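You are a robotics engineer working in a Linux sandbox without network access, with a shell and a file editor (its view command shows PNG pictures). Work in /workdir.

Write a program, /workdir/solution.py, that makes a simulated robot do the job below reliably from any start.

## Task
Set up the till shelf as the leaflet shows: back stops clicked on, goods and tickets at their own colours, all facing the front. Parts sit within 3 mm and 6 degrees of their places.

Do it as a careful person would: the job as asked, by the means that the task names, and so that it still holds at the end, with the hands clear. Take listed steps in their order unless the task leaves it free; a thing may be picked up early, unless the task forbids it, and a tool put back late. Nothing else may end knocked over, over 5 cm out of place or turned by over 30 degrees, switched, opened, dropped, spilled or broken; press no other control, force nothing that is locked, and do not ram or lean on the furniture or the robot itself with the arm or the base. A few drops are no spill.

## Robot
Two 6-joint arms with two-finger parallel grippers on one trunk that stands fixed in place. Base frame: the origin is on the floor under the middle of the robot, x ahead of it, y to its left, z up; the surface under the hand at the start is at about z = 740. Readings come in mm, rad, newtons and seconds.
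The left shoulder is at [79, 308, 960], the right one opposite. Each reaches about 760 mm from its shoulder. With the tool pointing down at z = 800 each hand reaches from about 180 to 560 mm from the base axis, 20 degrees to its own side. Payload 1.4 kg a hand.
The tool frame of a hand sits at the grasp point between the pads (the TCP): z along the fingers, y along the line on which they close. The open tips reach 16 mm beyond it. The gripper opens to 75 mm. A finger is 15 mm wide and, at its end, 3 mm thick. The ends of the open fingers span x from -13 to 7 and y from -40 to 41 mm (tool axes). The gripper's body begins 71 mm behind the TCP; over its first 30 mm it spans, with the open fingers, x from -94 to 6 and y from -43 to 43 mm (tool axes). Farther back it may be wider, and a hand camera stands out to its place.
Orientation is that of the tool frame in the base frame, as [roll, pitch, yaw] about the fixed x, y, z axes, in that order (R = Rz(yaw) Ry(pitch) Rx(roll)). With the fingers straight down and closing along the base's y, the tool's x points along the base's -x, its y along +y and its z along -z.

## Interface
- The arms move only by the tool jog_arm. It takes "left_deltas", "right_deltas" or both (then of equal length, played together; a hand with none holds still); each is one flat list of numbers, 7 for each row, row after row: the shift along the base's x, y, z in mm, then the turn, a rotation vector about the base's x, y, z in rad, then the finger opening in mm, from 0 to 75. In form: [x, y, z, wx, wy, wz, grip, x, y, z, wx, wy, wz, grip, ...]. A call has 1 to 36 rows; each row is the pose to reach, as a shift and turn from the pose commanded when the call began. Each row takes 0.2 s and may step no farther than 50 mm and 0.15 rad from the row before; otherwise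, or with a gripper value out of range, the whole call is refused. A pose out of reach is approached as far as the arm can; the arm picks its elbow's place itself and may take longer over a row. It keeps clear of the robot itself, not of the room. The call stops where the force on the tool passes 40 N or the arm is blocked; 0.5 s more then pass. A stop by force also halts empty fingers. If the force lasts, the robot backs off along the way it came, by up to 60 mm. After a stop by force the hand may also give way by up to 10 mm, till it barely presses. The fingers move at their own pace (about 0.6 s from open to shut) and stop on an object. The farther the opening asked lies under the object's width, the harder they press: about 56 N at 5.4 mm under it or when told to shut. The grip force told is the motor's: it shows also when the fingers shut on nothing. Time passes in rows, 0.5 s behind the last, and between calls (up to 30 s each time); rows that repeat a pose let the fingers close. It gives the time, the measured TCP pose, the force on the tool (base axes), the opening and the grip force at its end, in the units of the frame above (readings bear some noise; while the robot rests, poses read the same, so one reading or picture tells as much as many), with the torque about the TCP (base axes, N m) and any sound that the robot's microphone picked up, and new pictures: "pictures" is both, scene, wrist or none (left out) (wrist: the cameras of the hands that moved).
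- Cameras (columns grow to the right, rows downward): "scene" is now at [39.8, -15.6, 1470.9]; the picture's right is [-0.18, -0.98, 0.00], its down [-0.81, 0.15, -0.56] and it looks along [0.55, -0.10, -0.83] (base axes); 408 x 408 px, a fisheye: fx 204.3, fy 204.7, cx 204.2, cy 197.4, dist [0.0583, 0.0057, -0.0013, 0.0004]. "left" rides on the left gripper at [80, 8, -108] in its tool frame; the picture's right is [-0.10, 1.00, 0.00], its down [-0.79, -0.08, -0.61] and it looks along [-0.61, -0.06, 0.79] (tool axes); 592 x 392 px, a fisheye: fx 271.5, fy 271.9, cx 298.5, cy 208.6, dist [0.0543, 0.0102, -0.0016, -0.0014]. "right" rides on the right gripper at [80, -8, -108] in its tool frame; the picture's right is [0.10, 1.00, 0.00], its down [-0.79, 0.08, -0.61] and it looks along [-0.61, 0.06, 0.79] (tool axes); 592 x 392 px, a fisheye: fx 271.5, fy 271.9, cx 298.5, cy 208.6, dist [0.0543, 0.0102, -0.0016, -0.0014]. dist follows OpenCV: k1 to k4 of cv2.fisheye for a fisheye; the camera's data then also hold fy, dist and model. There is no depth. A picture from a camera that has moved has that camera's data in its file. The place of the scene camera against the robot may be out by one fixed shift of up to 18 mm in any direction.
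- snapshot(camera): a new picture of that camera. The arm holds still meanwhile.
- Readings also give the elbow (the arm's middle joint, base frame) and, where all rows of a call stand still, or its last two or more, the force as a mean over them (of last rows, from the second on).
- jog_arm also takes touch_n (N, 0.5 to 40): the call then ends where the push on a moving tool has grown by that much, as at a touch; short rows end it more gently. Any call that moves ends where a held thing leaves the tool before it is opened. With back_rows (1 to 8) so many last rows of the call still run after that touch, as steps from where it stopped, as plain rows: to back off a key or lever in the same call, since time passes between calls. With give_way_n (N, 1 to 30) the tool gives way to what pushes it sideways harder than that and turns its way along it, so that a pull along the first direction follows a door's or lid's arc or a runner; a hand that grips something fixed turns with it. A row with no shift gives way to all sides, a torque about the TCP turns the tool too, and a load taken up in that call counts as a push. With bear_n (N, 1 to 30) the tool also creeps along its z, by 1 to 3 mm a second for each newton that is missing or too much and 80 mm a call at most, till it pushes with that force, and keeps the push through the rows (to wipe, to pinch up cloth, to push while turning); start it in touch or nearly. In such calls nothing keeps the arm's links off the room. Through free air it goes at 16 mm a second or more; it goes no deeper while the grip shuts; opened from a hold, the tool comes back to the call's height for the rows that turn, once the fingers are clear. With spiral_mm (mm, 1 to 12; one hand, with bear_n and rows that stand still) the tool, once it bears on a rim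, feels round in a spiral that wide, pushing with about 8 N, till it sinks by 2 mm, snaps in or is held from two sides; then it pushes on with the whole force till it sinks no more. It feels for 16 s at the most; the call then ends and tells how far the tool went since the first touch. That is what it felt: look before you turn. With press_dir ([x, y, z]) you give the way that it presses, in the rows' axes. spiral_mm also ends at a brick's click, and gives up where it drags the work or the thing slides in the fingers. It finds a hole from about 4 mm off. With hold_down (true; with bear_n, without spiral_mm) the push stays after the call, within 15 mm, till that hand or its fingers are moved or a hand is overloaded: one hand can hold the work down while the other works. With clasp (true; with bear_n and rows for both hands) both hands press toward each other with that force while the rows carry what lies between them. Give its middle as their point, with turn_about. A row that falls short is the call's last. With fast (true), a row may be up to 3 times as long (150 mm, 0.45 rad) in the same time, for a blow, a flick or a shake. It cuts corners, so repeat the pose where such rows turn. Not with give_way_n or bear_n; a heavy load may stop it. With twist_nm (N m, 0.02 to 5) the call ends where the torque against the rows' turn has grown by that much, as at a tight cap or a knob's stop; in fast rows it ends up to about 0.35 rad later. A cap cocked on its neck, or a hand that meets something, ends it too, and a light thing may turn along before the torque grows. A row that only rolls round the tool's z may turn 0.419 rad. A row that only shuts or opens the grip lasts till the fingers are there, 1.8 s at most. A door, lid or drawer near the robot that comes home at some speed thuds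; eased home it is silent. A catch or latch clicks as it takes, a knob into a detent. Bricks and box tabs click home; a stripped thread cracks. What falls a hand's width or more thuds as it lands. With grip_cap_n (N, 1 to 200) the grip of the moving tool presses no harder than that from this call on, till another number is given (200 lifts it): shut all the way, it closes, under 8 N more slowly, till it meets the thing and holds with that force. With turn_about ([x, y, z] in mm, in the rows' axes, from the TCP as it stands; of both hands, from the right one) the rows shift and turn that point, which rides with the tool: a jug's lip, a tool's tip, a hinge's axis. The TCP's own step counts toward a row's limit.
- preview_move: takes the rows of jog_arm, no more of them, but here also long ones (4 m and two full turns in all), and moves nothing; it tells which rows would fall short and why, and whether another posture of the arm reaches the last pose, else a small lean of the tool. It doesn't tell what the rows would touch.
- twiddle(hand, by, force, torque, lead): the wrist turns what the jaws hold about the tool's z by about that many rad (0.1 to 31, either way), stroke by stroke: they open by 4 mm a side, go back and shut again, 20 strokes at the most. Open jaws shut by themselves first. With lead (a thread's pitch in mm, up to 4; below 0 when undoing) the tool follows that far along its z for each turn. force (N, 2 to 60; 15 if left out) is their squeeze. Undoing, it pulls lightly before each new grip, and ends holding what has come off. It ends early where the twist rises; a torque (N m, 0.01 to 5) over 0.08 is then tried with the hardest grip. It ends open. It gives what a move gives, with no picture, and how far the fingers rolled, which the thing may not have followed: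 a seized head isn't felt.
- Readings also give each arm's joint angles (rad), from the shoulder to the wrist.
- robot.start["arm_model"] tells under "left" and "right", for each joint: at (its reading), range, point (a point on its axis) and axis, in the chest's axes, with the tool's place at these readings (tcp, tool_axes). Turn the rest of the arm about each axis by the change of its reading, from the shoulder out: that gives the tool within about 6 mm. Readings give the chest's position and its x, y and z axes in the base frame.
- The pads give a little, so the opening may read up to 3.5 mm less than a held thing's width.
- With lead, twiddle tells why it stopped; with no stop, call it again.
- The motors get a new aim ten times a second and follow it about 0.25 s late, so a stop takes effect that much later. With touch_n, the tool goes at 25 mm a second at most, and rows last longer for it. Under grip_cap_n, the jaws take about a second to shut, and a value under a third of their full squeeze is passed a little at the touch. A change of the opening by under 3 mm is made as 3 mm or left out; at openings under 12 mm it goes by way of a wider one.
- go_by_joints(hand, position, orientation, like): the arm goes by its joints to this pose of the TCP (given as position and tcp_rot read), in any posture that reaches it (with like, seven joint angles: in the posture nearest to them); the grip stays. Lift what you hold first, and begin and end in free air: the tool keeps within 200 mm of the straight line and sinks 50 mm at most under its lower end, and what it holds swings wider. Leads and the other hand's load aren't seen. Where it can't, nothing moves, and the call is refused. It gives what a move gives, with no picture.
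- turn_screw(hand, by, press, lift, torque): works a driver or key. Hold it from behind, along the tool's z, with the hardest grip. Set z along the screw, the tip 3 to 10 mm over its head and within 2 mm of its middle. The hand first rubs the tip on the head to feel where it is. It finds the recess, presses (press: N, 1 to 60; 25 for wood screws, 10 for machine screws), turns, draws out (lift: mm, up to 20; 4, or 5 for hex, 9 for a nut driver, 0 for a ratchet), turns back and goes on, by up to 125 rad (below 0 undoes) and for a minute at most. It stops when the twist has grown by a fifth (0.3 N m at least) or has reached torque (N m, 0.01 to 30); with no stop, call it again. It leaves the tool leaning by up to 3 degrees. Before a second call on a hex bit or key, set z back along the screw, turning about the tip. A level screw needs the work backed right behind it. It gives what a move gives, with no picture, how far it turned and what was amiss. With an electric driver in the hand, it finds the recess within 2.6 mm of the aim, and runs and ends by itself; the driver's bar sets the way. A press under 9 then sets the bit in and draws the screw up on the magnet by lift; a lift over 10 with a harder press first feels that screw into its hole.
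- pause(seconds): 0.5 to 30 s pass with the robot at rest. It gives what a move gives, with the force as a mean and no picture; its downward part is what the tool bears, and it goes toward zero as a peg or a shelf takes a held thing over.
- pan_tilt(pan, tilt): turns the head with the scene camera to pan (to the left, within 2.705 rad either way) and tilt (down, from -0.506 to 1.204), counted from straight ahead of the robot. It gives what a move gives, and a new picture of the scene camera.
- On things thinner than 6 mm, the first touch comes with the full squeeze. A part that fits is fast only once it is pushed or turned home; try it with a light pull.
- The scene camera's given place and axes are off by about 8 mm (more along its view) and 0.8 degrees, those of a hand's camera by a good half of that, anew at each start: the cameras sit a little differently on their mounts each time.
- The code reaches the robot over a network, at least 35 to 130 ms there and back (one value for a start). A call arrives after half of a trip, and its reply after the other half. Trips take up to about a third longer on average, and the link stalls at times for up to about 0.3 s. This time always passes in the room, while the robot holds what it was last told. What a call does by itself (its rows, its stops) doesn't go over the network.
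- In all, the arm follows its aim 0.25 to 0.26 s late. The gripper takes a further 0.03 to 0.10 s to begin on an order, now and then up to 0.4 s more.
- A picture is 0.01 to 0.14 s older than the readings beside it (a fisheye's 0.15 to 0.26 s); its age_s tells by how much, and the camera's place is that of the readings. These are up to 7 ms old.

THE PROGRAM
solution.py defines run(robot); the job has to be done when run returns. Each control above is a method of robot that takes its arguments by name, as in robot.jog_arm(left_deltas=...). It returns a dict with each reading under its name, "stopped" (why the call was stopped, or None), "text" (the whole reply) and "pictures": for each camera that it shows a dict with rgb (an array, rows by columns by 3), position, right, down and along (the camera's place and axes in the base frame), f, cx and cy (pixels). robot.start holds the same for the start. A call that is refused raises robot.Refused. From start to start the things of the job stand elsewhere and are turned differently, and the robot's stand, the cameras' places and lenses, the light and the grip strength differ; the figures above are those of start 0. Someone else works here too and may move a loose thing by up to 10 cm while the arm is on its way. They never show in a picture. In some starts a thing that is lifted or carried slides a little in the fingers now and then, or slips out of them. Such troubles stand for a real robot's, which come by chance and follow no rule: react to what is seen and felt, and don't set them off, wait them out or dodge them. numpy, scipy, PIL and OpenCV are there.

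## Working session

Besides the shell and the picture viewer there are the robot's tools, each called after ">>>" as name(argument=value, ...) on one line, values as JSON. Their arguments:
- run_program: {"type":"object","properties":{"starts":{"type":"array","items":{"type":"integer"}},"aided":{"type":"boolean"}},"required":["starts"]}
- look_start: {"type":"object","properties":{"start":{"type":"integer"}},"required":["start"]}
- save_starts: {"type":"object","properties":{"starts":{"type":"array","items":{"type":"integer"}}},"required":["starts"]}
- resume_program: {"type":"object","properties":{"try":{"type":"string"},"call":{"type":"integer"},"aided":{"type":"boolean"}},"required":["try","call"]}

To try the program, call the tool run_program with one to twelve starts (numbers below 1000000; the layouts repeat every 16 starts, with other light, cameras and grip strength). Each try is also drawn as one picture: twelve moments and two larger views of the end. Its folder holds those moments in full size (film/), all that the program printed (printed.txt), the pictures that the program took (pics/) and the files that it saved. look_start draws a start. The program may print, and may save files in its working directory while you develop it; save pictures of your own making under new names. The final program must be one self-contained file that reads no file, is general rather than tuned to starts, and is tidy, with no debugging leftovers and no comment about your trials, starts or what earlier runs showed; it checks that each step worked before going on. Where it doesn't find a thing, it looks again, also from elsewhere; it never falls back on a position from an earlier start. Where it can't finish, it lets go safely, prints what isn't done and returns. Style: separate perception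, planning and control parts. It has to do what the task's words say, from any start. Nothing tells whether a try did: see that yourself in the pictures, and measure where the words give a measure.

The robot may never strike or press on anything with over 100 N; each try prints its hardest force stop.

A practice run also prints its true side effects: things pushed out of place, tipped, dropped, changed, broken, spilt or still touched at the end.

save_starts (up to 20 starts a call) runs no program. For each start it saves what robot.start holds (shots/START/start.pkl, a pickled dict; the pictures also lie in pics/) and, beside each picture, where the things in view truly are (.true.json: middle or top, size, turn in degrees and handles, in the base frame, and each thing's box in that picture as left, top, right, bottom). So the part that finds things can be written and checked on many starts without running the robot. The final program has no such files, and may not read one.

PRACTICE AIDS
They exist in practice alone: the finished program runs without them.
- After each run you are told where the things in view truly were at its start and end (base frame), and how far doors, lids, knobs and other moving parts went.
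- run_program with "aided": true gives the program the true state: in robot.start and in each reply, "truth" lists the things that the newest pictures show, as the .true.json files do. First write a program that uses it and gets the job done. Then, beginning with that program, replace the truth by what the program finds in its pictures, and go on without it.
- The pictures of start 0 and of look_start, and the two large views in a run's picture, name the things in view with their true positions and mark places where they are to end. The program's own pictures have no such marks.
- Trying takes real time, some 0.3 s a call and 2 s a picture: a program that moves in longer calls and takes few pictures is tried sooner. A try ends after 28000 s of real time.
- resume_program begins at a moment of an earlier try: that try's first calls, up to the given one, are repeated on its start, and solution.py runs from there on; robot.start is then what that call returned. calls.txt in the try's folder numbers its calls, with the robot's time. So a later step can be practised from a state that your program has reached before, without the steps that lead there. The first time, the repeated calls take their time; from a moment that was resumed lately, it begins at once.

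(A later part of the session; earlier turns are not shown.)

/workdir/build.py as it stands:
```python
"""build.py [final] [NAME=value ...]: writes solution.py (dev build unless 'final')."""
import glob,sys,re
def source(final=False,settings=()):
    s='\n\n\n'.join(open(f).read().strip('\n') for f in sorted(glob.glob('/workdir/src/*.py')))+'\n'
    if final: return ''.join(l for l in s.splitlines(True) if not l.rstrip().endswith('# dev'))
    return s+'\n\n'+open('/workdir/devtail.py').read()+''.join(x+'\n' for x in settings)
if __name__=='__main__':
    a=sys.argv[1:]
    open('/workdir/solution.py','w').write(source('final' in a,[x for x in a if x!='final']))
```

```bash
cd /workdir && cat src/c_vision3.py src/d_kinematics.py src/b_models.py
```

```text
class Part(Thing):
    def __init__(self, kind, place, spread):
        super().__init__(kind.name, kind.model, place)
        self.kind, self.home = kind, place
        self.expect(spread)

    def expect(self, spread, anchor=None):
        """Sets how the part may move from now on. One that is held turns about the point where it is held."""
        self.spread, self.anchor = spread, anchor
        self.pivot = pose(self.kind.hold * (spread is SPREAD_HELD or spread is SPREAD_SLIPPED))

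    def loose(self):
        return self.spread is SPREAD_GUESSED or self.spread is SPREAD_STANDING

    def overlaps(self, other):
        core = self.model.centre + 0.7 * (self.kind.skin[:, :3] - self.model.centre)
        return other.model.distance(apply(inverse(other.place) @ self.place, core)).min() < 0


@functools.lru_cache(maxsize=None)
def hand_mask(opening):
    shapes = finger_shapes(opening, 1.2) + [block((-94, 12), (-75, 75), (-110, -50))]
    return Model([Solid(shape, MASKED, traced=False) for shape in shapes])


class Bench:
    """What is known of the shelf and the parts. All places count from the shelf as it was first seen."""

    def __init__(self, picture, place):
        self.shelf = Thing('shelf', SHELF, place, np.array([30, 30, 0.05, 1e-4, 1e-4, 0.2]))
        view = View(picture, picture.reported, np.diag([1, 1, 8, 0.6 * DEG, 0.6 * DEG, 0.3 * DEG]) ** 2, [self.shelf])
        view.refine((4, 3, 2, 2, 1.5, 1.5))
        self.shelf.spread, place = None, self.shelf.place
        self.scene_error = inverse(picture.reported) @ view.camera
        self.parts = [Part(DIVIDER_KIND, place @ pose((0, y, RACK_Z)), SPREAD_SLOTTED) for y in DIVIDER_RACK_Y]
        slots = [place @ pose((x, TICKET_RACK_Y, RACK_Z)) for x in TICKET_RACK_X]
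        face = grid([-1.5], np.linspace(-20, 20, 9), [32, 36, 40])
        seen = [picture.project(apply(inverse(view.camera) @ slot, face)) for slot in slots]
        colours = max(itertools.permutations(TICKET_KINDS),
                      key=lambda order: sum(picture.chance_at(*pair).sum() for pair in zip(seen, order)))
        self.parts += [Part(TICKET_KINDS[colour], slot, SPREAD_SLOTTED) for colour, slot in zip(colours, slots)]
        self.things = [self.shelf, Thing('racks', RACKS, place)] + self.parts
        for part in self.parts:
            part.expect(SPREAD_SLOTTED, part.place)

    def add(self, part):
        self.parts.append(part)
        self.things.append(part)

    def forget(self, part):
        """Gives up what was known of a part's place. One that needs a rack is to be looked for there."""
        if part.kind.stands:
            self.parts.remove(part)
            self.things.remove(part)
        else:
            part.place = part.home
            part.expect(SPREAD_RELEASED, part.home)

    def missing(self, goals):
        kinds = [goal.kind for goal in goals]
        for part in self.parts:
            kinds.remove(part.kind)
        return kinds

    def scene_view(self, picture):
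        doubt = np.diag([1, 1, 1, 0.3 * DEG, 0.3 * DEG, 0.3 * DEG]) ** 2
        view = View(picture, picture.reported @ self.scene_error, doubt, [self.shelf])
        view.refine((3, 2, 1.5, 1.5))
        view.things = list(self.things)
        return view

    def search(self, view, kinds):
        """Looks over the desk for parts of these kinds, and adds those that it finds."""
        found = []
        for kind in sorted(kinds, key=lambda kind: -kind.model.high[:, 2].max()):
            part = Part(kind, pose(), SPREAD_GUESSED)
            view.things.append(part)
            if view.find_standing(part, np.array([-30, 0, 30]) * DEG) > 0.2:
                found.append(part)
            else:
                view.things.remove(part)
        for part in found:
            score = view.try_standing(part, part.place[:2, 3], 8, np.arange(-45, 46, 15) * DEG)
            if score > 0.27 and not any(part.overlaps(thing) for thing in self.things):
                self.add(part)

    def seek(self, view, part):
        """Searches around a part's place for a better fit, and tells whether there is one."""
        state = part.place, part.spread, part.anchor
        merit = view.support.get(part, 0) + view.colour_fit(part)
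        others = [thing for thing in view.things if thing not in view.riders]
        placed = any(view.shows(thing) for thing in others if thing is not part)
        trial = View(view.picture, view.camera, view.doubt_left if placed else view.doubt, others, view.riders, [part])
        strained = False
        if part in view.riders:
            strained = np.abs(difference(inverse(part.anchor @ part.pivot) @ part.place @ part.pivot, pose())
                              / part.spread).max() > 2.5
            steps = np.arange(-14, 15, 2.0)
            places = [part.place @ part.pivot @ pose(rotation=turn((0, angle, 0))) @ inverse(part.pivot)
                      for angle in np.arange(-30, 31, 6) * DEG]
            if not view.shows(part) or not strained:
                trial.try_places(part, places, grid(steps, [0], steps) @ part.place[:3, :3].T)
            part.expect(SPREAD_SLIPPED)
        elif part.loose():
            yaws = np.arange(-60, 61, 12) * DEG
            if trial.try_standing(part, part.place[:2, 3], 15, yaws) < 0.4:
                trial.find_standing(part, yaws[::2], state[0][:3, 3])
                trial.try_standing(part, part.place[:2, 3], 8, yaws)
            part.expect(SPREAD_GUESSED)
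        else:
            trial.try_places(part, [part.place], grid(np.arange(-6, 7, 2), np.arange(-6, 7, 1), np.arange(-12, 13, 2)))
            part.expect(SPREAD_RELEASED)
        trial.refine((6, 4, 3, 2, 1.5))
        lean = lean_of(inverse(state[0]) @ part.place)
        gain_needed = (-0.03 if strained else 0.1) + 0.01 * lean / DEG
        better = trial.shows(part) and trial.support[part] + trial.colour_fit(part) > merit + gain_needed
        log('sought', part, state[0], view, trial, better)  # dev
        if better:
            view.camera = trial.camera
            part.expect(state[1], part.place if part in view.riders else None)
        else:
            trial.move_camera(view.camera)
            part.place = state[0]
            part.expect(*state[1:])
        return better

    def look(self, arm, picture, focus=None):
        """Fits a hand camera's picture, and updates the arm's model, its grip and the places of the parts."""
        camera, doubt, _ = arm.model.camera(arm.joints)
        riders = [Thing('hand', hand_mask(round(arm.opening)), arm.tool())]
        if arm.load:
            arm.load.expect(SPREAD_HELD, arm.tool() @ arm.first_grip)
            riders.append(arm.load)
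        sights = {thing: apply(inverse(camera) @ thing.place, thing.model.centre) for thing in self.things}
        things = [thing for thing, sight in sights.items() if thing is not arm.load and norm(sight) < 620
                  and sight[2] + thing.model.radius > 0.4 * norm(sight)]
        near = sorted((part for part in self.parts if part in things and norm(sights[part]) < 420),
                      key=lambda part: norm(sights[part]))
        view = View(picture, camera, doubt, things, riders)
        if not arm.model.calibrated:
            view.steer(66)
            view.refine((12, 10, 8, 6))
        for part in near:
            if part.spread is SPREAD_GUESSED:
                view.place_roughly(part, 14, np.arange(-48, 49, 12) * DEG)
        view.refine((8, 6, 4, 3, 2, 1.5))
        doubtful = [part for part in near if part is focus
                    or part.loose() and view.count.get(part, 0) > 60 and view.support[part] < 0.2]
        if [part for part in doubtful + riders[1:] if self.seek(view, part)]:
            view.refine((4, 3, 2, 1.5))
        log('look', arm, view, camera, focus)  # dev
        if any(view.shows(thing) for thing in things):
            arm.model.learn(arm.joints, view)
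            arm.model.calibrated |= view.shows(self.shelf)
        if arm.load:
            to_tool = arm.model.mount @ inverse(view.camera)
            arm.grip, arm.first_grip = to_tool @ arm.load.place, to_tool @ arm.load.anchor
        for part in near:
            if part.spread is SPREAD_GUESSED and view.shows(part):
                part.expect(SPREAD_STANDING)
        return view
# ======================================================================================
# Planning: the arms' kinematics
# ======================================================================================

SIGN = {'left': 1, 'right': -1}
UPPER_ARM, FOREARM, FOREARM_RISE, WRIST_LINK = 264.0, 245.0, 60.0, 74.0
TOOL_ON_WRIST = np.array([44.0, 0.0, 166.3])
TOOL_AXES = np.array([[0.0, 0.0, 1.0], [0.0, 1.0, 0.0], [-1.0, 0.0, 0.0]])
JOINT_LOW = np.array([-2.0, -1.43, 0.5, -1.43, -1.43, -1.95])
JOINT_HIGH = np.array([2.0, 1.95, 2.95, 1.43, 1.43, 1.95])
LONGEST_SPAN = 505.0


def tool_axes(yaw=0.0, tilt=0.0):
    """Fingers down and closing along y, then tilted forward, then turned about the vertical."""
    return turn((0, 0, yaw)) @ turn((0, np.pi / 2 - tilt, 0)) @ TOOL_AXES


def shoulder(side):
    return np.array([60.0, 300.0 * SIGN[side], 960.0])


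def linkage(side, joints):
    """The tool's pose, and a point and the axis of each joint."""
    base = turn((0, 0, joints[0]))
    upper, fore, link = (base @ turn((0, angle - np.pi / 2, 0)) for angle in np.cumsum(joints[1:4]))
    hand = link @ turn((0, 0, joints[4])) @ turn((joints[5], 0, 0)) @ TOOL_AXES
    points = np.cumsum([shoulder(side), 20 * base[:, 0], UPPER_ARM * upper[:, 0],
                        fore @ (FOREARM, 0, FOREARM_RISE), WRIST_LINK * link[:, 0], np.zeros(3)], 0)
    axes = np.array([base[:, 2], base[:, 1], base[:, 1], base[:, 1], link[:, 2], hand[:, 2]])
    return pose(points[5] + hand @ TOOL_ON_WRIST, hand), points, axes


def tool_at(side, joints):
    return linkage(side, joints)[0]


def jacobian(side, joints, point=None):
    """The twist at a point (the tool's if none) for each rad of each joint."""
    tool, points, axes = linkage(side, joints)
    return np.c_[np.cross(axes, (tool[:3, 3] if point is None else point) - points), axes].T


def joints_for(side, tool, longest=LONGEST_SPAN):
    """The joint angles for a pose of the tool, or the nearest ones, and the reach to spare in mm."""
    wrist = tool[:3, 3] - tool[:3, :3] @ TOOL_ON_WRIST - shoulder(side)
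    yaw = np.arctan2(wrist[1], wrist[0])
    x_axis, _, z_axis = tool[:3, :3].T @ turn((0, 0, yaw))
    pitch = np.arctan2(-z_axis[2], z_axis[0])
    out = np.hypot(wrist[0], wrist[1]) - 20 - WRIST_LINK * np.cos(pitch)
    up = wrist[2] + WRIST_LINK * np.sin(pitch)
    forearm, span = np.hypot(FOREARM, FOREARM_RISE), np.clip(np.hypot(out, up), 1.0, longest)
    at_elbow, at_shoulder = np.arccos(np.clip(
        [(UPPER_ARM ** 2 + forearm ** 2 - span ** 2) / (2 * UPPER_ARM * forearm),
         (UPPER_ARM ** 2 + span ** 2 - forearm ** 2) / (2 * UPPER_ARM * span)], -1, 1))
    lift = np.pi / 2 - np.arctan2(up, out) - at_shoulder
    elbow = np.pi - at_elbow + np.arctan2(FOREARM_RISE, FOREARM)
    under = -np.array([np.sin(pitch), 0, np.cos(pitch)])
    roll = np.arctan2(np.cross(under, x_axis) @ z_axis, under @ x_axis)
    joints = np.array([yaw, lift, elbow, pitch - lift - elbow + np.pi / 2, np.arcsin(np.clip(z_axis[1], -1, 1)), roll])
    return joints, min(longest - np.hypot(out, up), 200 * np.minimum(joints - JOINT_LOW, JOINT_HIGH - joints).min())


class ArmModel:
    """Where an arm truly is. A Kalman filter learns the errors of its six joints and of its base from pictures."""

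    def __init__(self, side, mount):
        self.side, self.mount = side, mount
        self.errors = np.zeros(9)
        self.doubt = np.diag([0.015, 0.015, 0.015, 0.025, 0.025, 0.025, 15.0, 15.0, 6.0]) ** 2
        self.calibrated = False

    def tool(self, joints):
        return shifted(tool_at(self.side, joints + self.errors[:6]), self.errors[6:])

    def reach(self, tool):
        """The joint readings that bring the tool to a pose, or near to it, and the reach to spare."""
        joints, spare = joints_for(self.side, shifted(tool, -self.errors[6:]))
        return np.clip(joints, JOINT_LOW, JOINT_HIGH) - self.errors[:6], spare

    def exactly(self, tool):
        """The same for a pose that may lie a little beyond the planned reach."""
        return joints_for(self.side, shifted(tool, -self.errors[6:]), LONGEST_SPAN + 6)[0] - self.errors[:6]

    def rates(self, joints, point):
        return jacobian(self.side, joints + self.errors[:6], point - self.errors[6:])

    def camera(self, joints):
        """The hand camera's pose, its doubt, and its rates by the errors."""
        camera = self.tool(joints) @ self.mount
        rates = np.c_[self.rates(joints, camera[:3, 3]), np.eye(6, 3)]
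        return camera, rates @ self.doubt @ rates.T + np.diag([0.1] * 3 + [3e-4] * 3) ** 2, rates

    def wander(self, change):
        """The errors drift as the posture changes."""
        self.doubt[np.diag_indices(6)] += 0.009 ** 2 * (np.abs(change) + 0.3 * np.abs(change).max()) + 0.001 ** 2

    def learn(self, joints, view):
        _, doubt, rates = self.camera(joints)
        gain = self.doubt @ rates.T @ np.linalg.inv(doubt)
        for _ in range(3):
            self.errors += gain @ difference(view.camera, self.tool(joints) @ self.mount)
        self.doubt -= gain @ (doubt - view.doubt_left) @ gain.T
# ======================================================================================
# Models of the things. Each has its origin under its middle and its front toward -x.
# ======================================================================================

WHITE, DARK, PINK, BLUE, GREEN, ORANGE, WOOD, SLATE, PALE = range(9)
UNKNOWN, MASKED = -1, -2
COLOUR_NAMES = {PINK: 'pink', BLUE: 'blue', GREEN: 'green'}

DESK_Z = 740.0
FLOOR_Z = 23.8
COMB_X, COMB_TOP_Z = 74.8, 37.7
LIP_X, LIP_TOP_Z = 84.4, 41.9
WALL_Y, WALL_TOP_Z = 103.3, 68.8
POCKET_X, POCKET_FLOOR_Z, POCKET_TOP_Z = -92.3, 8.0, 19.9
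PEG_HEIGHT = 10.0
LANE_Y = {PINK: 76.9, BLUE: 7.0, GREEN: -69.9}
PEG_X = {PINK: 41.8, BLUE: 13.8, GREEN: 17.7}
DIVIDER_Y = (49.0, -35.0)
RACK_Z = 8.0
DIVIDER_RACK_Y = (157.0, 203.0)
TICKET_RACK_X, TICKET_RACK_Y = (-75.0, -15.0, 45.0), 275.0
STOP_FRONT_X, STOP_SOCKET_X = -11.5, 1.3


def shelf_model():
    solids = [Solid(block((-86.7, 86.7), (-106.6, 106.6), (2.3, FLOOR_Z)), WHITE),
              Solid(block((-97.9, -86.7), (-106.6, 106.6), (2.3, POCKET_FLOOR_Z)), ORANGE)]
    for side in (-1, 1):
        comb = (side * COMB_X, side * LIP_X)
        solids += [Solid(block((-86.7, 86.7), (side * WALL_Y, side * 106.6), (FLOOR_Z, WALL_TOP_Z)), WHITE),
                   Solid(block((side * LIP_X, side * 86.7), (-WALL_Y, WALL_Y), (FLOOR_Z, LIP_TOP_Z)), WHITE)]
        solids += [Solid(block(comb, (y - 5.15, y + 5.15), (FLOOR_Z, 33.5))
                         + block(comb, (y - 3.4, y + 3.4), (COMB_TOP_Z,)), WHITE) for y in 14.0 * np.arange(-7, 8)]
    for colour, stripe in ((PINK, (49.5, 102.3)), (BLUE, (-33.2, 46.9)), (GREEN, (-102.3, -35.8))):
        x, y = PEG_X[colour], LANE_Y[colour]
        solids += [Solid(block((-COMB_X, COMB_X), stripe, (FLOOR_Z - 1, FLOOR_Z + 0.1)), colour),
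                   Solid(block((x - 6, x + 6), (y - 6, y + 6), (FLOOR_Z, FLOOR_Z + PEG_HEIGHT)), SLATE)]
        for side in (-1, 1):
            outer, length = POCKET_X + side * 5.6, (y - 28, y + 28)
            solids += [Solid(block((outer, POCKET_X + side * 2.0), length, (POCKET_FLOOR_Z, 17.5))
                             + block((outer, POCKET_X + side * 4.4), length, (POCKET_TOP_Z,)), ORANGE),
                       Solid(block((POCKET_X - 4.4, POCKET_X + 4.4), (y + side * 24.5, y + side * 28),
                                   (POCKET_FLOOR_Z, 17.5))
                             + block((POCKET_X - 4.4, POCKET_X + 4.4), (y + side * 26.9, y + side * 28),
                                     (POCKET_TOP_Z - 0.05,)), ORANGE)]
    return Model(solids)


def racks_model():
    """The two wooden racks beside the shelf, in the shelf's frame."""
    shapes = [block((-95, 95), (141, 219), (0, RACK_Z)), block((-95, 58), (242, 308), (0, RACK_Z))]
    shapes += [block((-89.5, 89.5), (y - 7, y + 7), (RACK_Z, 28)) for y in DIVIDER_RACK_Y]
    shapes += [block((x - 7, x + 7), (244, 306), (RACK_Z, 19)) for x in TICKET_RACK_X]
    return Model([Solid(shape, WOOD, traced=False) for shape in shapes])


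def ticket_model(colour):
    return Model([Solid(block((-1.5, 1.5), (-24.1, 24.1), (0.7, 42)), colour),
                  Solid(block((-1.6, -1.4), (-21.35, 21.35), (14.3, 28.75)), PALE)])


def bottle_model(colour, body, neck, cap, label):
    """Body and neck are (half depth, half width, top), the cap (radius, top), the label its two heights."""
    return Model([Solid(ring(*body[:2], 0) + ring(*body) + ring(*neck), colour),
                  Solid(ring(cap[0], cap[0], neck[2]) + ring(cap[0], *cap), PALE),
                  Solid(front_arc(body[0] + 0.3, body[1] + 0.3, 55.2 * DEG, label), PALE)])


def finger_shapes(opening, padding=0.0):
    """The two fingers in the tool's frame, each as a tip and a root."""
    shapes = []
    for side in (-1, 1):
        tip, kink, root = (block((x0 - padding, x1 + padding),
                                 (side * (opening / 2 - padding), side * (opening / 2 + thick + padding)), (z,))
                           for x0, x1, thick, z in ((-5.4, 6.8, 2.74, 16 + padding), (-25.5, 6.8, 7.43, -10.8),
                                                    (-56.7, 7.3, 26.6, -58)))
        root[1] = (root[1][0], side * (opening / 2 + 12 + padding), -58)
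        shapes += [tip + kink, kink + root]
    return shapes


SHELF, RACKS = shelf_model(), racks_model()
DIVIDER = Model([Solid(block((-83, 83), (-1.5, 1.5), (0, 28.5)) + block((-65.3, 65.3), (-1.5, 1.5), (55,)), SLATE)])
BACK_STOP = Model([Solid(block((STOP_FRONT_X, -8.6), (-19.9, 19.9), (0, 68)), ORANGE),
                   Solid(block((-8.6, 11.2), (-10, 10), (0, 29.7)), ORANGE),
                   Solid(block((-8.6, 10.6), (-1.3, 1.3), (29.7,)) + block((-8.6,), (-1.3, 1.3), (51.4,)), ORANGE)])
GOODS = {
    PINK: bottle_model(PINK, (24.9, 24.9, 82.3), (13.9, 13.9, 98.2), (14.05, 121.5), (17.5, 68.2)),
    BLUE: Model([Solid(block((-17.9, 17.9), (-38.4, 38.4), (0, 91.6)), BLUE),
                 Solid(block((16.3, 17.9), (-24.9, 24.9), (91.6, 117.7)), BLUE),
                 Solid(block((-18, -17), (-31, 31), (18.1, 64.4)), PALE)]),
    GREEN: bottle_model(GREEN, (18.6, 31.1, 85.9), (11.7, 15.6, 102.3), (11.95, 125.5), (15.3, 72.1)),
}
TICKETS = {colour: ticket_model(colour) for colour in LANE_Y}
```

```bash
cd /workdir && cat src/c_vision2.py && cat devtail.py | head -150
```

```text
# How far the place of a thing may be off: x, y, z, roll, pitch, yaw.
SPREAD_GUESSED = np.array([8, 8, 0.05, 0.01 * DEG, 0.01 * DEG, 20 * DEG])
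SPREAD_STANDING = np.array([2.5, 2.5, 0.05, 0.01 * DEG, 0.01 * DEG, 4 * DEG])
SPREAD_SLOTTED = np.array([1.0, 1.0, 0.2, 1.0 * DEG, 0.8 * DEG, 0.7 * DEG])
SPREAD_RELEASED = np.array([1.5, 1.5, 1.5, 1.5 * DEG, 2 * DEG, 2.5 * DEG])
SPREAD_HELD = np.array([0.9, 0.4, 0.8, 0.6 * DEG, 2.0 * DEG, 0.8 * DEG])
SPREAD_SLIPPED = np.array([3.0, 0.4, 3.0, 0.6 * DEG, 5 * DEG, 1.0 * DEG])
DESK_AREA = np.array([[240.0, -620.0], [800.0, 800.0]])
SUPPORT_NEEDED, POINTS_NEEDED = 0.4, 22


class Thing:
    """A model at a place. A fit may take it from its anchor, or else from its last place, by its spread
    about its pivot. A thing that is fixed has no spread."""

    def __init__(self, name, model, place, spread=None):
        self.name, self.model, self.place, self.spread = name, model, place, spread
        self.anchor, self.pivot = None, pose()


class View:
    """Fits a camera and things to one picture. Riders are things that move with the camera."""

    def __init__(self, picture, camera, doubt, things, riders=(), fitted=None):
        self.picture, self.camera, self.riders = picture, camera, list(riders)
        self.things, self.fitted = list(things) + self.riders, fitted
        self.expected, self.doubt, self.doubt_left = camera, doubt, doubt
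        self.support, self.count = {}, {}

    def scene(self):
        return [(thing.model, thing.place) for thing in self.things]

    def outline(self, thing, spacing=3.5):
        return Outline(self.picture, self.camera, self.scene(), self.things.index(thing), spacing)

    def colour_fit(self, thing):
        """How well the colours of the thing's faces fit the picture, from 0 to 1."""
        corners = self.picture.project(apply(inverse(self.camera) @ thing.place, thing.model.points))
        pixels = grid(*np.linspace(corners.min(0), corners.max(0), 22).T)
        pixels = pixels[self.picture.shows(pixels)]
        _, owner, _, colour = cast(self.scene(), self.camera, self.picture.rays(pixels))
        own = owner == self.things.index(thing)
        return self.picture.chance_at(pixels[own], colour[own]).sum() / (own.sum() + 3)

    def coloured_outline(self, thing, spacing):
        outline = self.outline(thing, spacing)
        outline.keep(outline.before != outline.behind)
        return outline

    def traced(self):
        return [thing for thing in self.fitted or self.things if len(thing.model.edges)]

    def shows(self, thing):
        return self.count.get(thing, 0) >= POINTS_NEEDED and self.support[thing] >= SUPPORT_NEEDED

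    def lacks(self, thing):
        return self.count.get(thing, 0) >= POINTS_NEEDED and self.support[thing] < SUPPORT_NEEDED

    def move_camera(self, camera):
        for rider in self.riders:
            rider.place = camera @ inverse(self.camera) @ rider.place
            if rider.anchor is not None:
                rider.anchor = camera @ inverse(self.camera) @ rider.anchor
        self.camera = camera

    def steer(self, reach):
        """Turns the camera by the shift of the picture, up to reach pixels, that fits best."""
        steps = np.arange(-reach, reach + 1, 3.0)
        shifts, scores, seen = grid(steps, steps), 0, [np.empty((0, 2))]
        for thing in self.traced():
            if thing not in self.riders:
                outline = self.coloured_outline(thing, 7)
                pixels, normals = outline.seen(self.picture, inverse(self.camera) @ thing.place)
                scores = scores + outline.agreement(self.picture, pixels + shifts[:, None], normals, 3.5).sum(1)
                seen.append(pixels)
        pixels = np.vstack(seen)
        if len(pixels) > 10:
            shift = shifts[np.argmax(scores * (1 - 0.15 * np.sum(shifts ** 2, 1) / reach ** 2))]
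            correction = Rotation.align_vectors(self.picture.rays(pixels), self.picture.rays(pixels + shift))[0]
            self.move_camera(self.camera @ pose(rotation=correction.as_matrix()))

    def try_places(self, thing, places, shifts):
        """Puts the thing at the best of these places, each with each shift, and gives its outline's score."""
        to_camera, results = inverse(self.camera), []
        pixel = norm(apply(places[0], thing.model.centre) - self.camera[:3, 3]) / self.picture.focal[0]
        gaps = {max(1.5, gap / pixel) for gap in (1.2, 3.5)}
        for thing.place in places:
            outline = self.coloured_outline(thing, 2 if pixel > 2 else 4)
            _, normals = outline.seen(self.picture, to_camera @ thing.place)
            pixels = self.picture.project(apply(to_camera, apply(thing.place, outline.points) + shifts[:, None]))
            scores = sum(outline.agreement(self.picture, pixels, normals, gap).sum(1) for gap in gaps)
            score = scores.max() / len(gaps) / (len(normals) + 12)
            thing.place = shifted(thing.place, shifts[scores.argmax()])
            results.append((score + self.colour_fit(thing), score, thing.place))
        _, score, thing.place = max(results, key=lambda result: result[0])
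        return score

    def try_standing(self, thing, spot, radius, yaws):
        steps = np.linspace(-radius, radius, 11)
        return self.try_places(thing, [upright(*spot, DESK_Z, yaw) for yaw in yaws], grid(steps, steps, [0]))

    def place_roughly(self, thing, radius, yaws):
        """Moves a standing thing to the best fit near its place, if there is a fair one."""
        place = thing.place
        if self.try_standing(thing, place[:2, 3], radius, yaws) < 0.3:
            thing.place = place

    def likely_spots(self, thing, count=4):
        """Free spots on the desk where the picture has the thing's colour."""
        spots = grid(*(np.arange(low, high, 8.0) for low, high in DESK_AREA.T))
        for other in self.things:
            if other is not thing and other not in self.riders:
                inside = apply(inverse(other.place), np.c_[spots, np.full(len(spots), DESK_Z + 10)])
                near = np.flatnonzero(np.linalg.norm(inside - other.model.centre, axis=1) < other.model.radius + 20)
                spots = np.delete(spots, near[other.model.distance(inside[near]) < 14], 0)
        half = thing.model.high[0] - thing.model.low[0]
        core = grid([-0.2 * half[0], 0.2 * half[0]], [-0.22 * half[1], 0.22 * half[1]],
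                    np.linspace(0.1, 0.92, 5) * half[2])
        pixels = self.picture.project(apply(inverse(self.camera), np.c_[spots, np.full(len(spots), DESK_Z)][:, None]
                                            + core))
        inside = self.picture.shows(pixels, 0)
        own, white = ((self.picture.chance_at(pixels, colour) * inside).mean(1)
                      for colour in (thing.model.colours[0], PALE))
        scores = own + 0.7 * np.minimum(white, own) * (PALE in thing.model.colours)
        found = []
        while len(found) < count and scores.max() > 0.25:
            found.append(spots[scores.argmax()])
            scores[np.linalg.norm(spots - found[-1], axis=1) < 35] = 0
        return found

    def find_standing(self, thing, yaws, near=None):
        """Searches the desk, or its part near a point, for a thing, and gives the score."""
        best, best_place = 0.0, thing.place
        for spot in self.likely_spots(thing):
            if near is None or norm(spot - near[:2]) < 160:
                score = self.try_standing(thing, spot, 20, yaws)
                if score > best:
                    best, best_place = score, thing.place
        thing.place = best_place
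        return best

    def refine(self, reaches):
        """Fits the camera and all places at once. What the picture does not bear out stays where it was."""
        frame = lambda thing: self.camera if thing in self.riders else np.eye(4)
        before = {thing: inverse(frame(thing)) @ thing.place for thing in self.traced()}
        for index, reach in enumerate(reaches):
            if index in (0, len(reaches) // 2):
                outlines = {thing: self.outline(thing) for thing in before}
                outlines = {thing: outline for thing, outline in outlines.items() if len(outline.points) > 3}
            matches = {thing: outline.match(self.picture, inverse(self.camera) @ thing.place, reach)
                       for thing, outline in outlines.items()}
            for _ in range(2):
                priors = {thing: frame(thing) @ before[thing] if thing.anchor is None else thing.anchor
                          for thing in outlines}
                misses = self._step(outlines, matches, priors, max(0.5, reach / 3))
        self.support, self.count = {}, {}
        for thing, outline in outlines.items():
            coloured = (outline.before != outline.behind) & outline.clean
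            self.count[thing] = int(coloured.sum())
            self.support[thing] = float(np.sum((np.abs(misses[thing]) < 1) * np.minimum(2 * matches[thing][2], 1)
                                               * coloured) / max(coloured.sum(), 1))
            if not self.shows(thing):
                thing.place = frame(thing) @ before[thing]

    def _step(self, outlines, matches, priors, softness):
        free = [thing for thing in outlines if thing.spread is not None]
        columns = {thing: np.arange(6) + 6 * (i + 1) for i, thing in enumerate(free)}
        normal, pull, misses = np.zeros((6 * len(free) + 6,) * 2), np.zeros(6 * len(free) + 6), {}
        normal[:6, :6] = np.linalg.inv(self.doubt)
        pull[:6] = normal[:6, :6] @ difference(self.expected, self.camera)
        for thing in free:
            axes = np.kron(np.eye(2), thing.place[:3, :3] if thing in self.riders else np.eye(3))
            firmness = axes / thing.spread ** 2 @ axes.T
            normal[np.ix_(columns[thing], columns[thing])] = firmness
            pull[columns[thing]] = firmness @ difference(priors[thing] @ thing.pivot, thing.place @ thing.pivot)
        for thing, outline in outlines.items():
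            normals, found, trust = matches[thing]
            points = apply(thing.place, outline.points)
            pixels, rates = pixel_rates(self.picture, apply(inverse(self.camera), points), normals)
            rates = rates @ self.camera[:3, :3].T
            misses[thing] = np.sum((found - pixels) * normals, 1)
            weights = trust / (1 + (misses[thing] / softness) ** 2) / (1 + outline.crowd / 15) / softness
            slopes = -np.c_[rates, np.cross(points - self.camera[:3, 3], rates)] * (thing not in self.riders)
            used = np.arange(6)
            if thing in columns:
                slopes = np.c_[slopes, rates, np.cross(points - (thing.place @ thing.pivot)[:3, 3], rates)]
                used = np.r_[used, columns[thing]]
            normal[np.ix_(used, used)] += slopes.T @ (slopes * weights[:, None])
            pull[used] += slopes.T @ (weights * misses[thing])
        covariance = np.linalg.inv(normal)
        change = covariance @ pull
        for thing in free:
            thing.place = nudged(thing.place @ thing.pivot, change[columns[thing]]) @ inverse(thing.pivot)
        self.move_camera(nudged(self.camera, change[:6]))
        self.doubt_left = covariance[:6, :6]
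        return misses


def find_shelf(picture):
    """The rough place of the shelf, by its three stripes, and how well they fit."""
    points = np.vstack([grid(np.linspace(-62, 62, 5), [y - 16, y + 16], [FLOOR_Z]) for y in LANE_Y.values()])
    colours = np.repeat(list(LANE_Y), 10)
    spots = grid(*(np.arange(low, high, 8.0) for low, high in DESK_AREA.T), [DESK_Z])
    best, best_place = 0.0, None
    for yaw in np.arange(-40, 41, 10) * DEG:
        seen = apply(inverse(picture.reported), spots[:, None] + points @ turn((0, 0, yaw)).T)
        scores = picture.chance_at(picture.project(seen), colours).mean(1)
        if scores.max() > best:
            best, best_place = scores.max(), upright(*spots[scores > scores.max() - 0.04].mean(0), yaw)
    return best_place, best


def nominal_mount(side):
    """The hand camera's pose in the tool's frame, and its doubt."""
    sign = 1 if side == 'left' else -1
    u, _, v = np.linalg.svd(np.c_[[-0.10 * sign, 1, 0], [-0.79, -0.08 * sign, -0.61], [-0.61, -0.06 * sign, 0.79]])
    doubt = np.eye(6) * (0.45 * DEG) ** 2
    doubt[:3, :3] = u @ v @ np.diag([3.0, 3.0, 7.0]) ** 2 @ (u @ v).T
    return pose((80, 8 * sign, -108), u @ v), doubt


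def measure_mount(picture, side, opening):
    """The hand camera's true pose in the tool's frame, from the outlines of the fingers."""
    fingers = Thing('fingers', Model([Solid(shape, DARK) for shape in finger_shapes(opening)]), pose())
    body = Thing('hand', Model([Solid(block((-94, 12), (-75, 75), (-110, -50)), MASKED, traced=False)]), pose())
    view = View(picture, *nominal_mount(side), [fingers, body])
    view.refine((22, 16, 12, 8))
    view.refine((6, 4, 3, 2, 1.5, 1.5))
    return view.camera
import os, pickle, time, traceback
ONLY = None
_T0 = time.time(); _LOG = []; _NOW = [0.0]; _N = [0]
np.set_printoptions(precision=1, suppress=True, linewidth=200, floatmode='fixed')
def skipped(goal):
    return ONLY is not None and not any(w in goal.name for w in ONLY)
def _w(*a):
    with open('log.txt', 'a') as f: print('%4d %6.1f' % (_N[0], _NOW[0]), *a, file=f)
def _tw(t): return '%s %s' % (np.array(t[:3]), np.array(t[3:]) / DEG)
def _overlay(view, name):
    sc = 2; pic = view.picture; im = cv2.resize(pic.rgb, None, fx=sc, fy=sc, interpolation=cv2.INTER_CUBIC)
    for t in view.traced():
        o = view.outline(t, 4); px, _ = o.seen(pic, inverse(view.camera) @ t.place)
        for q, cr in zip(px, o.before == o.behind):
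            cv2.circle(im, tuple(np.rint(((q + .5) * sc - .5) * 16).astype(int)), 10, (0, 255, 255) if cr else (255, 0, 0) if view.lacks(t) else (255, 255, 0), -1, cv2.LINE_AA, 4)
    cv2.imwrite(name, im[::-1, ::-1, ::-1])
_TRUE = {}; _JOB = []
_NAMES = {'green bottle': 'hand gel bottle', 'pink bottle': 'bubble mix bottle', 'blue box': 'cotton bud box', 'back stop': 'back stop', 'divider': 'shelf divider', **{c + ' ticket': c + ' price ticket' for c in ('pink', 'blue', 'green')}}
def _truth(part):
    if 'shelf' not in _TRUE or not _JOB: return ''
    s = _TRUE['shelf']; S = upright(s['centre'][0], s['centre'][1], 740, (s['yaw'] + 90) * DEG) @ pose((5.6, 0, 0))
    mine = inverse(_JOB[0].bench.shelf.place) @ part.place; c = apply(mine, part.model.centre)
    same = [(apply(inverse(S), t['centre']), t) for t in _TRUE['all'] if t['name'] == _NAMES[part.name]]
    if not same: return 'T none'
    p, t = min(same, key=lambda e: norm(e[0] - c))
    return 'T err %s yaw %.0f/%.0f tilt %.0f/%.0f' % (c - p, yaw_of(mine) / DEG, t['yaw'] - s['yaw'], lean_of(mine) / DEG, t['tilt'])
def log(what, *a):
    if what == 'send':
        arm, aims, r = a; _LOG.append(('send', _N[0], arm.side, np.array(aims), arm.joints, r['stopped'], r[arm.side + '_contact_force'], arm.weight))
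    elif what == 'follow':
        arm, joints, heading = a; _LOG.append(('follow', _N[0], arm.side, joints, heading, arm.joints, arm.weight, arm.sliding_trim.copy()))
        _w('follow', arm.side[0], len(joints) - 1, 'rows, short', np.rint((joints[-1] - arm.joints) * 1000).astype(int), heading, 'mm', arm.model.tool(joints[-1])[:3, 3] - arm.tool()[:3, 3], 'open %.1f' % arm.opening)
    elif what == 'pulse':
        arm, want, got, lead = a; _LOG.append(('pulse', _N[0], arm.side, want, got, lead, arm.joints, arm.weight))
        _w('   pulse', np.rint(want * 1000).astype(int), '->', np.rint(got * 1000).astype(int))
    elif what == 'settle': _w('  miss', a[1])
    elif what == 'grip': _w('grip', a[0].asked_opening, '->', a[0].opening, 'N', a[1][a[0].side + '_gripper_force'], a[1]['stopped'])
    elif what == 'look':
        arm, view, cam, focus = a; tool0 = cam @ inverse(arm.model.mount); tool1 = view.camera @ inverse(arm.model.mount)
        s = ' '.join('%s:%.2f/%d' % (''.join(w[0] for w in t.name.split()) + ('*' if t is focus or t is arm.load else ''), view.support[t], view.count[t]) for t in view.count if view.count[t] > 10)
        _w('LOOK', arm.side[0], 'tool', _tw(difference(tool1, tool0)), ('grip ' + _tw(difference(arm.load.place, tool1 @ arm.grip))) if arm.load else '', s, _truth(arm.load or focus) if arm.load or focus else '')
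        _LOG.append(('truth', _N[0], _TRUE.get('all')))
        _LOG.append(('look', _N[0], arm.side, arm.joints, arm.opening, arm.model.mount, cam, view.doubt, view.camera, view.doubt_left, arm.grip if arm.load else None, [(t.name, t.place, t.spread, t in view.riders) for t in view.things], arm.weight))
    elif what == 'route': _w('route', a[0].side, None if a[1] is None else [np.rint(a[0].model.tool(v)[:3, 3]).astype(int).tolist() for v in a[1]])
    elif what == 'plan':
        t = a[0]; z = t.grasp[:3, 2]; _w('PLAN', t.part.name, np.rint(t.part.place[:3, 3]), 'yaw %.0f' % (yaw_of(t.part.place) / DEG), '->', t.goal.name, np.rint(t.goal.place[:2, 3]), t.arm.side, 'tilt %.0f yaw %.0f cost %.1f' % (np.arccos(-z[2]) / DEG, np.arctan2(z[1], z[0]) / DEG, t.cost))
    elif what == 'survey':
        _JOB[:] = a[:1]
        if a[0].bench: _w('survey', a[0].bench.shelf.place[:2, 3], '%.1f' % (yaw_of(a[0].bench.shelf.place) / DEG), [(p.name, *np.rint(p.place[:2, 3]).astype(int).tolist()) for p in a[0].bench.parts])
    elif what == 'offset': _w('OFF', a[0], a[1].name, _tw(a[1].offset_of(a[2])), _truth(a[2]) if a[0] not in ('plunged',) else '')
    elif what == 'sought':
        if a[4]: _w('SOUGHT', a[0].name, _tw(difference(a[0].place, a[1])), 'support %.2f -> %.2f' % (a[2].support.get(a[0], -1), a[3].support[a[0]]))
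    else: _w(what, *a)
class _Counted:
    def __init__(self, robot): self._r = robot; self.start = robot.start; self.Refused = robot.Refused
    def __getattr__(self, name):
        f = getattr(self._r, name)
        def call(**kw):
            _N[0] += 1; r = f(**kw)
            if 'time_s' in r: _NOW[0] = r['time_s']
            if r.get('truth'):
                _TRUE['all'] = r['truth']
                for t in r['truth']:
                    if t['name'] == 'till shelf': _TRUE['shelf'] = t
            odd = [l for l in r.get('text', '').split('\n') if l and not l.startswith(('left_', 'right_', 'time', 'chest', 'head', 'left joints allow', 'right joints allow', 'stops so far', 'mean force'))]
            odd = [l[:300] for l in odd if 'truth' not in l]
            if odd and name != 'snapshot' and name != 'pan_tilt': _w('!!', odd)
            return r
        return call
_run = run
def run(robot):
    try: _run(_Counted(robot))
    except Exception: _w(traceback.format_exc()); print(traceback.format_exc()[-200:])
    pickle.dump(_LOG, open('log.pkl', 'wb')); print('wall %.0f s, sim %.0f s, calls %d' % (time.time() - _T0, _NOW[0], _N[0]))
```

```bash
cd /workdir && cat lg.py | head -30; python lg.py 020/21 150 175 a | cut -c1-220; cat tmp/t14.py | head -50; ls runs | tail -12
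```

```text
"""lg.py run lo hi [full]: compact log"""
import sys,re
run,lo,hi=sys.argv[1],int(sys.argv[2]),int(sys.argv[3]); mode=sys.argv[4] if len(sys.argv)>4 else ''
import glob
run=glob.glob('/workdir/runs/'+run.replace('/','_start')) [0]
for l in open(run+'/log.txt'):
    m=re.match(r'\s*(\d+)\s+([\d.]+) (.*)',l.rstrip())
    if not m or not lo<=int(m[1])<=hi: continue
    t=re.sub(r' +',' ',m[3]).replace('[ ','[').replace('-0.0','0').replace('0.0 ','0 ').replace('0.0]','0]') if 0 else re.sub(r'(?<![\d.])-?0\.0\b','0',re.sub(r' +',' ',m[3]).replace('[ ','['))
    if 'b' in mode and t.startswith((' miss',' pulse','route','follow','OFF plunged')): continue
    if 'b' in mode and t.startswith('LOOK') and 'l' not in mode: continue
    if t.startswith('LOOK') and 'a' not in mode: t=' '.join(w for w in t.split(' ') if ':' not in w or '*' in w or w.startswith('s:') or float(w.split(':')[1].split('/')[0])<.4 and int(w.split('/')[1])>21)
    print(m[1],t[:260])
151 survey [506.1 325.2] 0 [('divider', 506, 482), ('divider', 506, 528), ('blue ticket', 431, 600), ('green ticket', 406, 257), ('pink ticket', 552, 600), ('green bottle', 322, 220), ('green bottle', 419, 141), ('pink b
151 SETBACK the green ticket cannot be brought there
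151 SETBACK the green ticket cannot be brought there
151 SETBACK the green ticket cannot be brought there
151 PLAN pink ticket [552.0 600.0 748.0] yaw -0 -> pink ticket [414.0 402.0] left tilt 38 yaw 0 cost 27.8
151 route left [[515, 600, 842]]
152 follow l 15 rows, short [-2 1 6 0 -2 2] [-1 1 -1 -1 -1 1] mm [-1.0 -2.3 -2.5] open 64.0
153 LOOK l tool [-1.2 -2.6 -3.8] [-1.1 0.3 0.1] s:0.54/73 d:0.43/57 d:0.62/43 pt*:0.82/86 bb:0.79/60 bs:0.98/46 bs:0.97/40 T err [-0.5 0.5 0] yaw 0/0 tilt 0/0
153 PLAN pink ticket [551.0 601.0 748.0] yaw 0 -> pink ticket [414.0 402.0] left tilt 38 yaw 0 cost 28.0
154 follow l 5 rows, short [-1 -2 6 -5 -1 4] [-1 1 -1 -1 1 -1] mm [-0.2 -0.7 -0.1] open 64.0
155 LOOK l tool [-0.5 -0.1 -1.3] [-0.2 0.1 0.1] s:0.13/67 d:0.87/54 d:0.28/22 bt:0.00/74 pt*:0.65/111 bb:0.88/33 bs:0.92/36 bs:1.00/46 T err [-0.4 0 0] yaw -0/0 tilt 0/0
155  miss [0.2 -0.6 0.6 0.3 -0.1 -0.2]
156 grip 0 -> 47.2 N 32.9 None
157 follow l 3 rows, short [-2 -12 9 2 1 -1] [0 -1 -1 1 0 0] mm [-1.0 -1.7 2.9] open 47.2
157 route left [[521, 548, 819], [489, 494, 822], [446, 445, 820], [394, 402, 812]]
158 follow l 10 rows, short [-36 4 26 116 -118 -38] [-1 -1 1 -1 1 -1] mm [-24.8 -42.9 -22.6] open 47.2
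159 LOOK l tool [1.2 5.1 2.8] [1.0 -0.7 0.3] grip [0.6 0.1 -0.4] [0.1 -0.9 -0.2] s:0.70/526 d:0.95/21 d:0.74/43 bt:0.00/56 gt:0.03/28 pb:0.60/43 pb:0.39/55 bb:0.73/75 bs:1.00/48 bs:0.98/41 pt*:0.63/119 T err [1.0 -0.5 -0
160 follow l 6 rows, short [-46 30 32 79 -126 -45] [-1 1 -1 1 -1 -1] mm [-22.1 -47.8 -27.8] open 47.2
160  miss [-8.4 -60.9 -9.9 -6.7 2.9 -3.8]
161  pulse [-50 0 49 84 -96 -81] -> [-18 -11 14 -4 39 -55]
161  miss [-5.2 -57.3 -10.0 -6.4 2.9 -5.8]
162  pulse [-50 8 43 76 -103 -43] -> [-18 -3 8 -14 39 -6]
162  miss [-4.5 -57.9 -10.4 -7.5 3.0 -6.3]
163  pulse [-49 8 43 80 -111 -50] -> [-17 -3 11 -16 36 -14]
163  miss [-3.4 -57.4 -10.5 -8.2 3.1 -7.0]
164  pulse [-47 8 41 83 -117 -48] -> [-17 -6 21 -29 34 -17]
164  miss [-1.7 -56.0 -10.6 -8.9 3.4 -7.7]
165  pulse [-46 11 36 85 -122 -44] -> [-14 -1 17 -32 29 -10]
165  miss [-1.2 -56.1 -10.8 -9.6 3.8 -8.3]
166  pulse [-45 9 35 92 -128 -44] -> [-5 -2 19 -35 14 -7]
167 LOOK l tool [2.7 3.9 0.4] [0.3 0 -0.7] grip [0 0 0] [-0.1 0 0.1] s:0.70/525 d:0.93/15 d:0.81/34 bt:0.03/54 pb:0.45/37 bb:0.79/80 bs:1.00/34 bs:1.00/24 pt*:0.56/117 T err [2.0 -0.6 -0.6] yaw 12/13 tilt 16/16
167  miss [-3.3 -61.4 -11.1 -10.0 4.3 -8.3]
168  pulse [-50 0 41 112 -131 -57] -> [-16 -24 26 6 5 -29]
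168  miss [2.9 -50.9 -10.8 -9.3 4.2 -8.6]
169  pulse [-43 26 0 123 -129 0] -> [-14 1 -25 45 7 51]
169  miss [2.9 -49.4 -11.1 -10.7 3.4 -6.6]
170  pulse [-37 28 25 74 -119 -78] -> [-7 -1 6 -7 32 -62]
170  miss [4.3 -49.5 -11.0 -10.0 3.6 -9.1]
171  pulse [-40 30 24 72 -136 0] -> [-12 1 6 -14 6 51]
171  miss [4.0 -48.9 -11.2 -11.5 3.6 -7.2]
172  pulse [-35 28 23 77 -125 -79] -> [-14 5 6 -11 46 -64]
172  miss [4.9 -49.2 -10.9 -11.2 3.7 -9.8]
173  pulse [-38 25 24 76 -145 0] -> [-10 2 8 -26 3 55]
174 LOOK l tool [2.1 2.0 0.4] [0.3 -0.1 0.1] grip [-0.2 0 0] [0 0.1 0.1] s:0.26/540 d:0.75/15 d:0.81/38 bt:0.01/53 pb:0.26/35 pb:0.10/14 bb:0.80/56 bs:0.98/33 bs:0.96/27 pt*:0.55/109 T err [-4.9 -7.8 -0.3] yaw 11/9 tilt 
174  miss [1.9 -51.7 -11.7 -12.9 3.9 -8.0]
175  pulse [-35 12 29 98 -136 -91] -> [-16 -2 16 -20 47 -84]
175  miss [4.3 -49.7 -11.5 -12.1 4.4 -11.3]
import sys; sys.path.insert(0,'/workdir')
from dev import *
LAY=pickle.load(open('tmp/layouts.pkl','rb'))
SH={s:(534,-50) for s in range(16)}; SH.update({s:(534,-100) for s in (1,4,14)}); SH.update({s:(484,300) for s in (5,6,10,15)})
KN={'hand gel bottle':GOODS_KINDS[GREEN],'bubble mix bottle':GOODS_KINDS[PINK],'cotton bud box':GOODS_KINDS[BLUE],'back stop':STOP_KIND,'shelf divider':DIVIDER_KIND,**{COLOUR_NAMES[c]+' price ticket':k for c,k in TICKET_KINDS.items()}}
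for s in (map(int,sys.argv[1:]) if sys.argv[1:] else range(16)):
    t0=time.time(); sh=upright(SH[s][0]+6,SH[s][1],740); steps=leaflet(sh); goals=sum(steps,[])
    parts=[Part(KN[t['name']],upright(*t['centre'][:2],t['foot_top_z'][0],(t['yaw']+90)*DEG),None) for t in LAY[s] if t['name'] in KN]
    things=[Thing('shelf',SHELF,sh),Thing('racks',RACKS,sh)]+parts
    arms=[ArmModel(x,nominal_mount(x)[0]) for x in SIGN]; fav=None; out=[]; q={a:PARKED[a.side] for a in arms}
    for g in goals:
        while g.part is None:
            kinds=[o.kind for st in steps if g in st for o in st]; sp=[p for p in parts if p.kind in kinds and p not in [o.part for o in goals]]; mine=[p for p in sp if p.kind is g.kind]
            tr=plan_transfer(arms,things,mine[0] if len(mine)==1 else choose_part(arms,things,sp,[g]+[o for o in goals if o.kind in kinds and not o.part and o is not g])[1],g,fav)
            if tr is None: out.append('NONE:'+g.name); break
            a=tr.arm; z=tr.grasp[:3,2]; txt='%s%s%.0f/%.0f'%('>' if tr.goal is not g else '',a.side[0].upper(),np.arccos(-z[2])/DEG,tr.cost)
            if fav and fav is not a:
                if plan_route(fav,Room(things,fav),q[fav],PARKED[fav.side],hand_balls(60)) is None: txt+='!park'
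                q[fav]=PARKED[fav.side]
            fav=a
            if plan_route(a,Room(things,a),q[a],a.reach(tr.standoff)[0],hand_balls(g.kind.opening)) is None: txt+='!go'
            rest=[t for t in things if t is not tr.part]
            if plan_route(a,Room(rest,a),a.reach(shifted(tr.part.place@tr.grasp,LIFT*UP))[0],a.reach(tr.goal.at(tr.goal.hover)@tr.grasp)[0],loaded_balls(g.kind,inverse(tr.grasp))) is None: txt+='!carry'
            if not can_place(a,Room(rest,a),tr.goal,inverse(tr.grasp)): txt+='!can'
            tr.part.place=tr.goal.place; tr.goal.part=tr.part
            q[a]=a.reach(way_out(a,Room(things,a),tr.goal.place@tr.grasp,g.kind.release)[1])[0]; out.append(txt)
    print(s,' '.join(out),'%.0fs'%(time.time()-t0),flush=True)
014_start0
015_start0
016_start0
017_start0
018_start0
018_start1
018_start5
019_start0
019_start5
020_start16
020_start21
021_start16
```

```bash
cd /workdir && cat src/a_geometry.py | sed -n 1,174p | grep -n "def \|class " ; sed -n '/^def skin/,/^$/p' src/a_geometry.py; sed -n '/    def distance/,/^$/p' src/a_geometry.py; cat tmp/ed.py; cat dev.py | head -30
```

```text
23:def turn(vector):
27:def turn_vector(matrix):
31:def pose(position=(0, 0, 0), rotation=None):
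39:def upright(x, y, z, yaw=0.0):
43:def inverse(frame):
47:def apply(frame, points):
51:def shifted(frame, shift):
55:def nudged(frame, twist):
60:def difference(frame, reference):
65:def distance_between(frame, reference):
71:def yaw_of(frame):
75:def lean_of(frame):
79:def norm(vector):
83:def unit(vectors):
87:class Solid:
90:    def __init__(self, points, colour, traced=True):
103:class Model:
106:    def __init__(self, solids):
123:    def cast(self, origin, rays):
143:    def distance(self, points):
151:def skin(model, spacing=7.0):
159:def grid(*axes):
163:def block(x, y, z):
167:def ring(half_x, half_y, z, count=28):
172:def front_arc(half_x, half_y, half_angle, heights, count=11):
def skin(model, spacing=7.0):
    """Points along all edges of a model, as balls without a radius."""
    points = np.vstack([np.linspace(a, b, int(norm(b - a) / spacing) + 2)
                        for solid in model.solids for a, b in solid.points[solid.edges[:, :2]]])
    points = points[np.unique(np.rint(1.5 * points / spacing), axis=0, return_index=True)[1]]
    return np.c_[points, np.zeros(len(points))]

    def distance(self, points):
        """How far each point is from the model; below zero inside it."""
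        outside = np.maximum(np.maximum(self.low[:, None] - points, points - self.high[:, None]), 0)
        by_planes = np.maximum.reduceat(points @ self.normals.T + self.offsets, self.first_face[:-1], axis=1).T
        by_boxes = np.linalg.norm(outside, axis=2)
        return np.where(by_planes > 0, np.maximum(by_planes, by_boxes), by_planes).min(0)

def sub(f,a,b,n=1):
    f='/workdir/'+(f if '/' in f or f.endswith('.py') else 'src/'+f+'.py')
    s=open(f).read(); assert s.count(a)>=1,(f,a); assert n==0 or s.count(a)==1,('many',f,a); open(f,'w').write(s.replace(a,b))
def between(f,a,b,new):
    """replaces from the start of a up to (not including) b"""
    f='/workdir/'+(f if '/' in f or f.endswith('.py') else 'src/'+f+'.py')
    s=open(f).read(); i=s.index(a); j=s.index(b,i+1) if b else len(s); open(f,'w').write(s[:i]+new+s[j:])
import os; os.environ.setdefault('OMP_NUM_THREADS','1'); os.environ.setdefault('OPENBLAS_NUM_THREADS','1')
import sys,pickle,json,time,glob; sys.path.insert(0,'/workdir')
import build,util
exec(compile(build.source(),'SRC','exec'))
np.set_printoptions(precision=1,suppress=True,linewidth=170,floatmode="fixed")
def draw(view,sc=2,box=None,flip=True,things=None):
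    pic=view.picture; im=cv2.resize(pic.rgb,None,fx=sc,fy=sc,interpolation=cv2.INTER_CUBIC)
    for t in things or view.traced():
        o=view.outline(t,1.5 if sc>2 else 2.5); px,_=o.seen(pic,inverse(view.camera)@t.place)
        for q,cr in zip(px,o.before==o.behind):
            cv2.circle(im,tuple(np.rint(((q+.5)*sc-.5)*16).astype(int)),8,(0,255,255) if cr else (255,0,0) if view.lacks(t) else (255,255,0),-1,cv2.LINE_AA,4)
    if box: im=im[box[1]*sc:box[3]*sc,box[0]*sc:box[2]*sc]
    return im[::-1,::-1].copy() if flip else im
KINDS={k.name:k for k in [DIVIDER_KIND,STOP_KIND,*GOODS_KINDS.values(),*TICKET_KINDS.values()]}
def looks(run):
    L=[e for e in pickle.load(open(run+'/log.pkl','rb')) if e[0]=='look']
    F=sorted((f for f in glob.glob(run+'/pics/*.png') if 'scene' not in f and '/000_' not in f),key=lambda f:int(f.split('/')[-1].split('_')[0]))
    return {e[1]:e+(f,) for e,f in zip(L,F)}
def view_of(run,e):
    _,n,side,q,op,mount,cam0,doubt,cam,left,grip,things,w,f=e
    pic=Picture(util.load(f)); T=[];R=[]
    for name,place,spread,rider in things:
        t=Part(KINDS[name],place,spread) if name in KINDS else Thing(name,{'shelf':SHELF,'racks':RACKS,'hand':hand_mask(round(op))}[name],place,spread)
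        (R if rider else T).append(t)
    return View(pic,cam,doubt,T,R)
```

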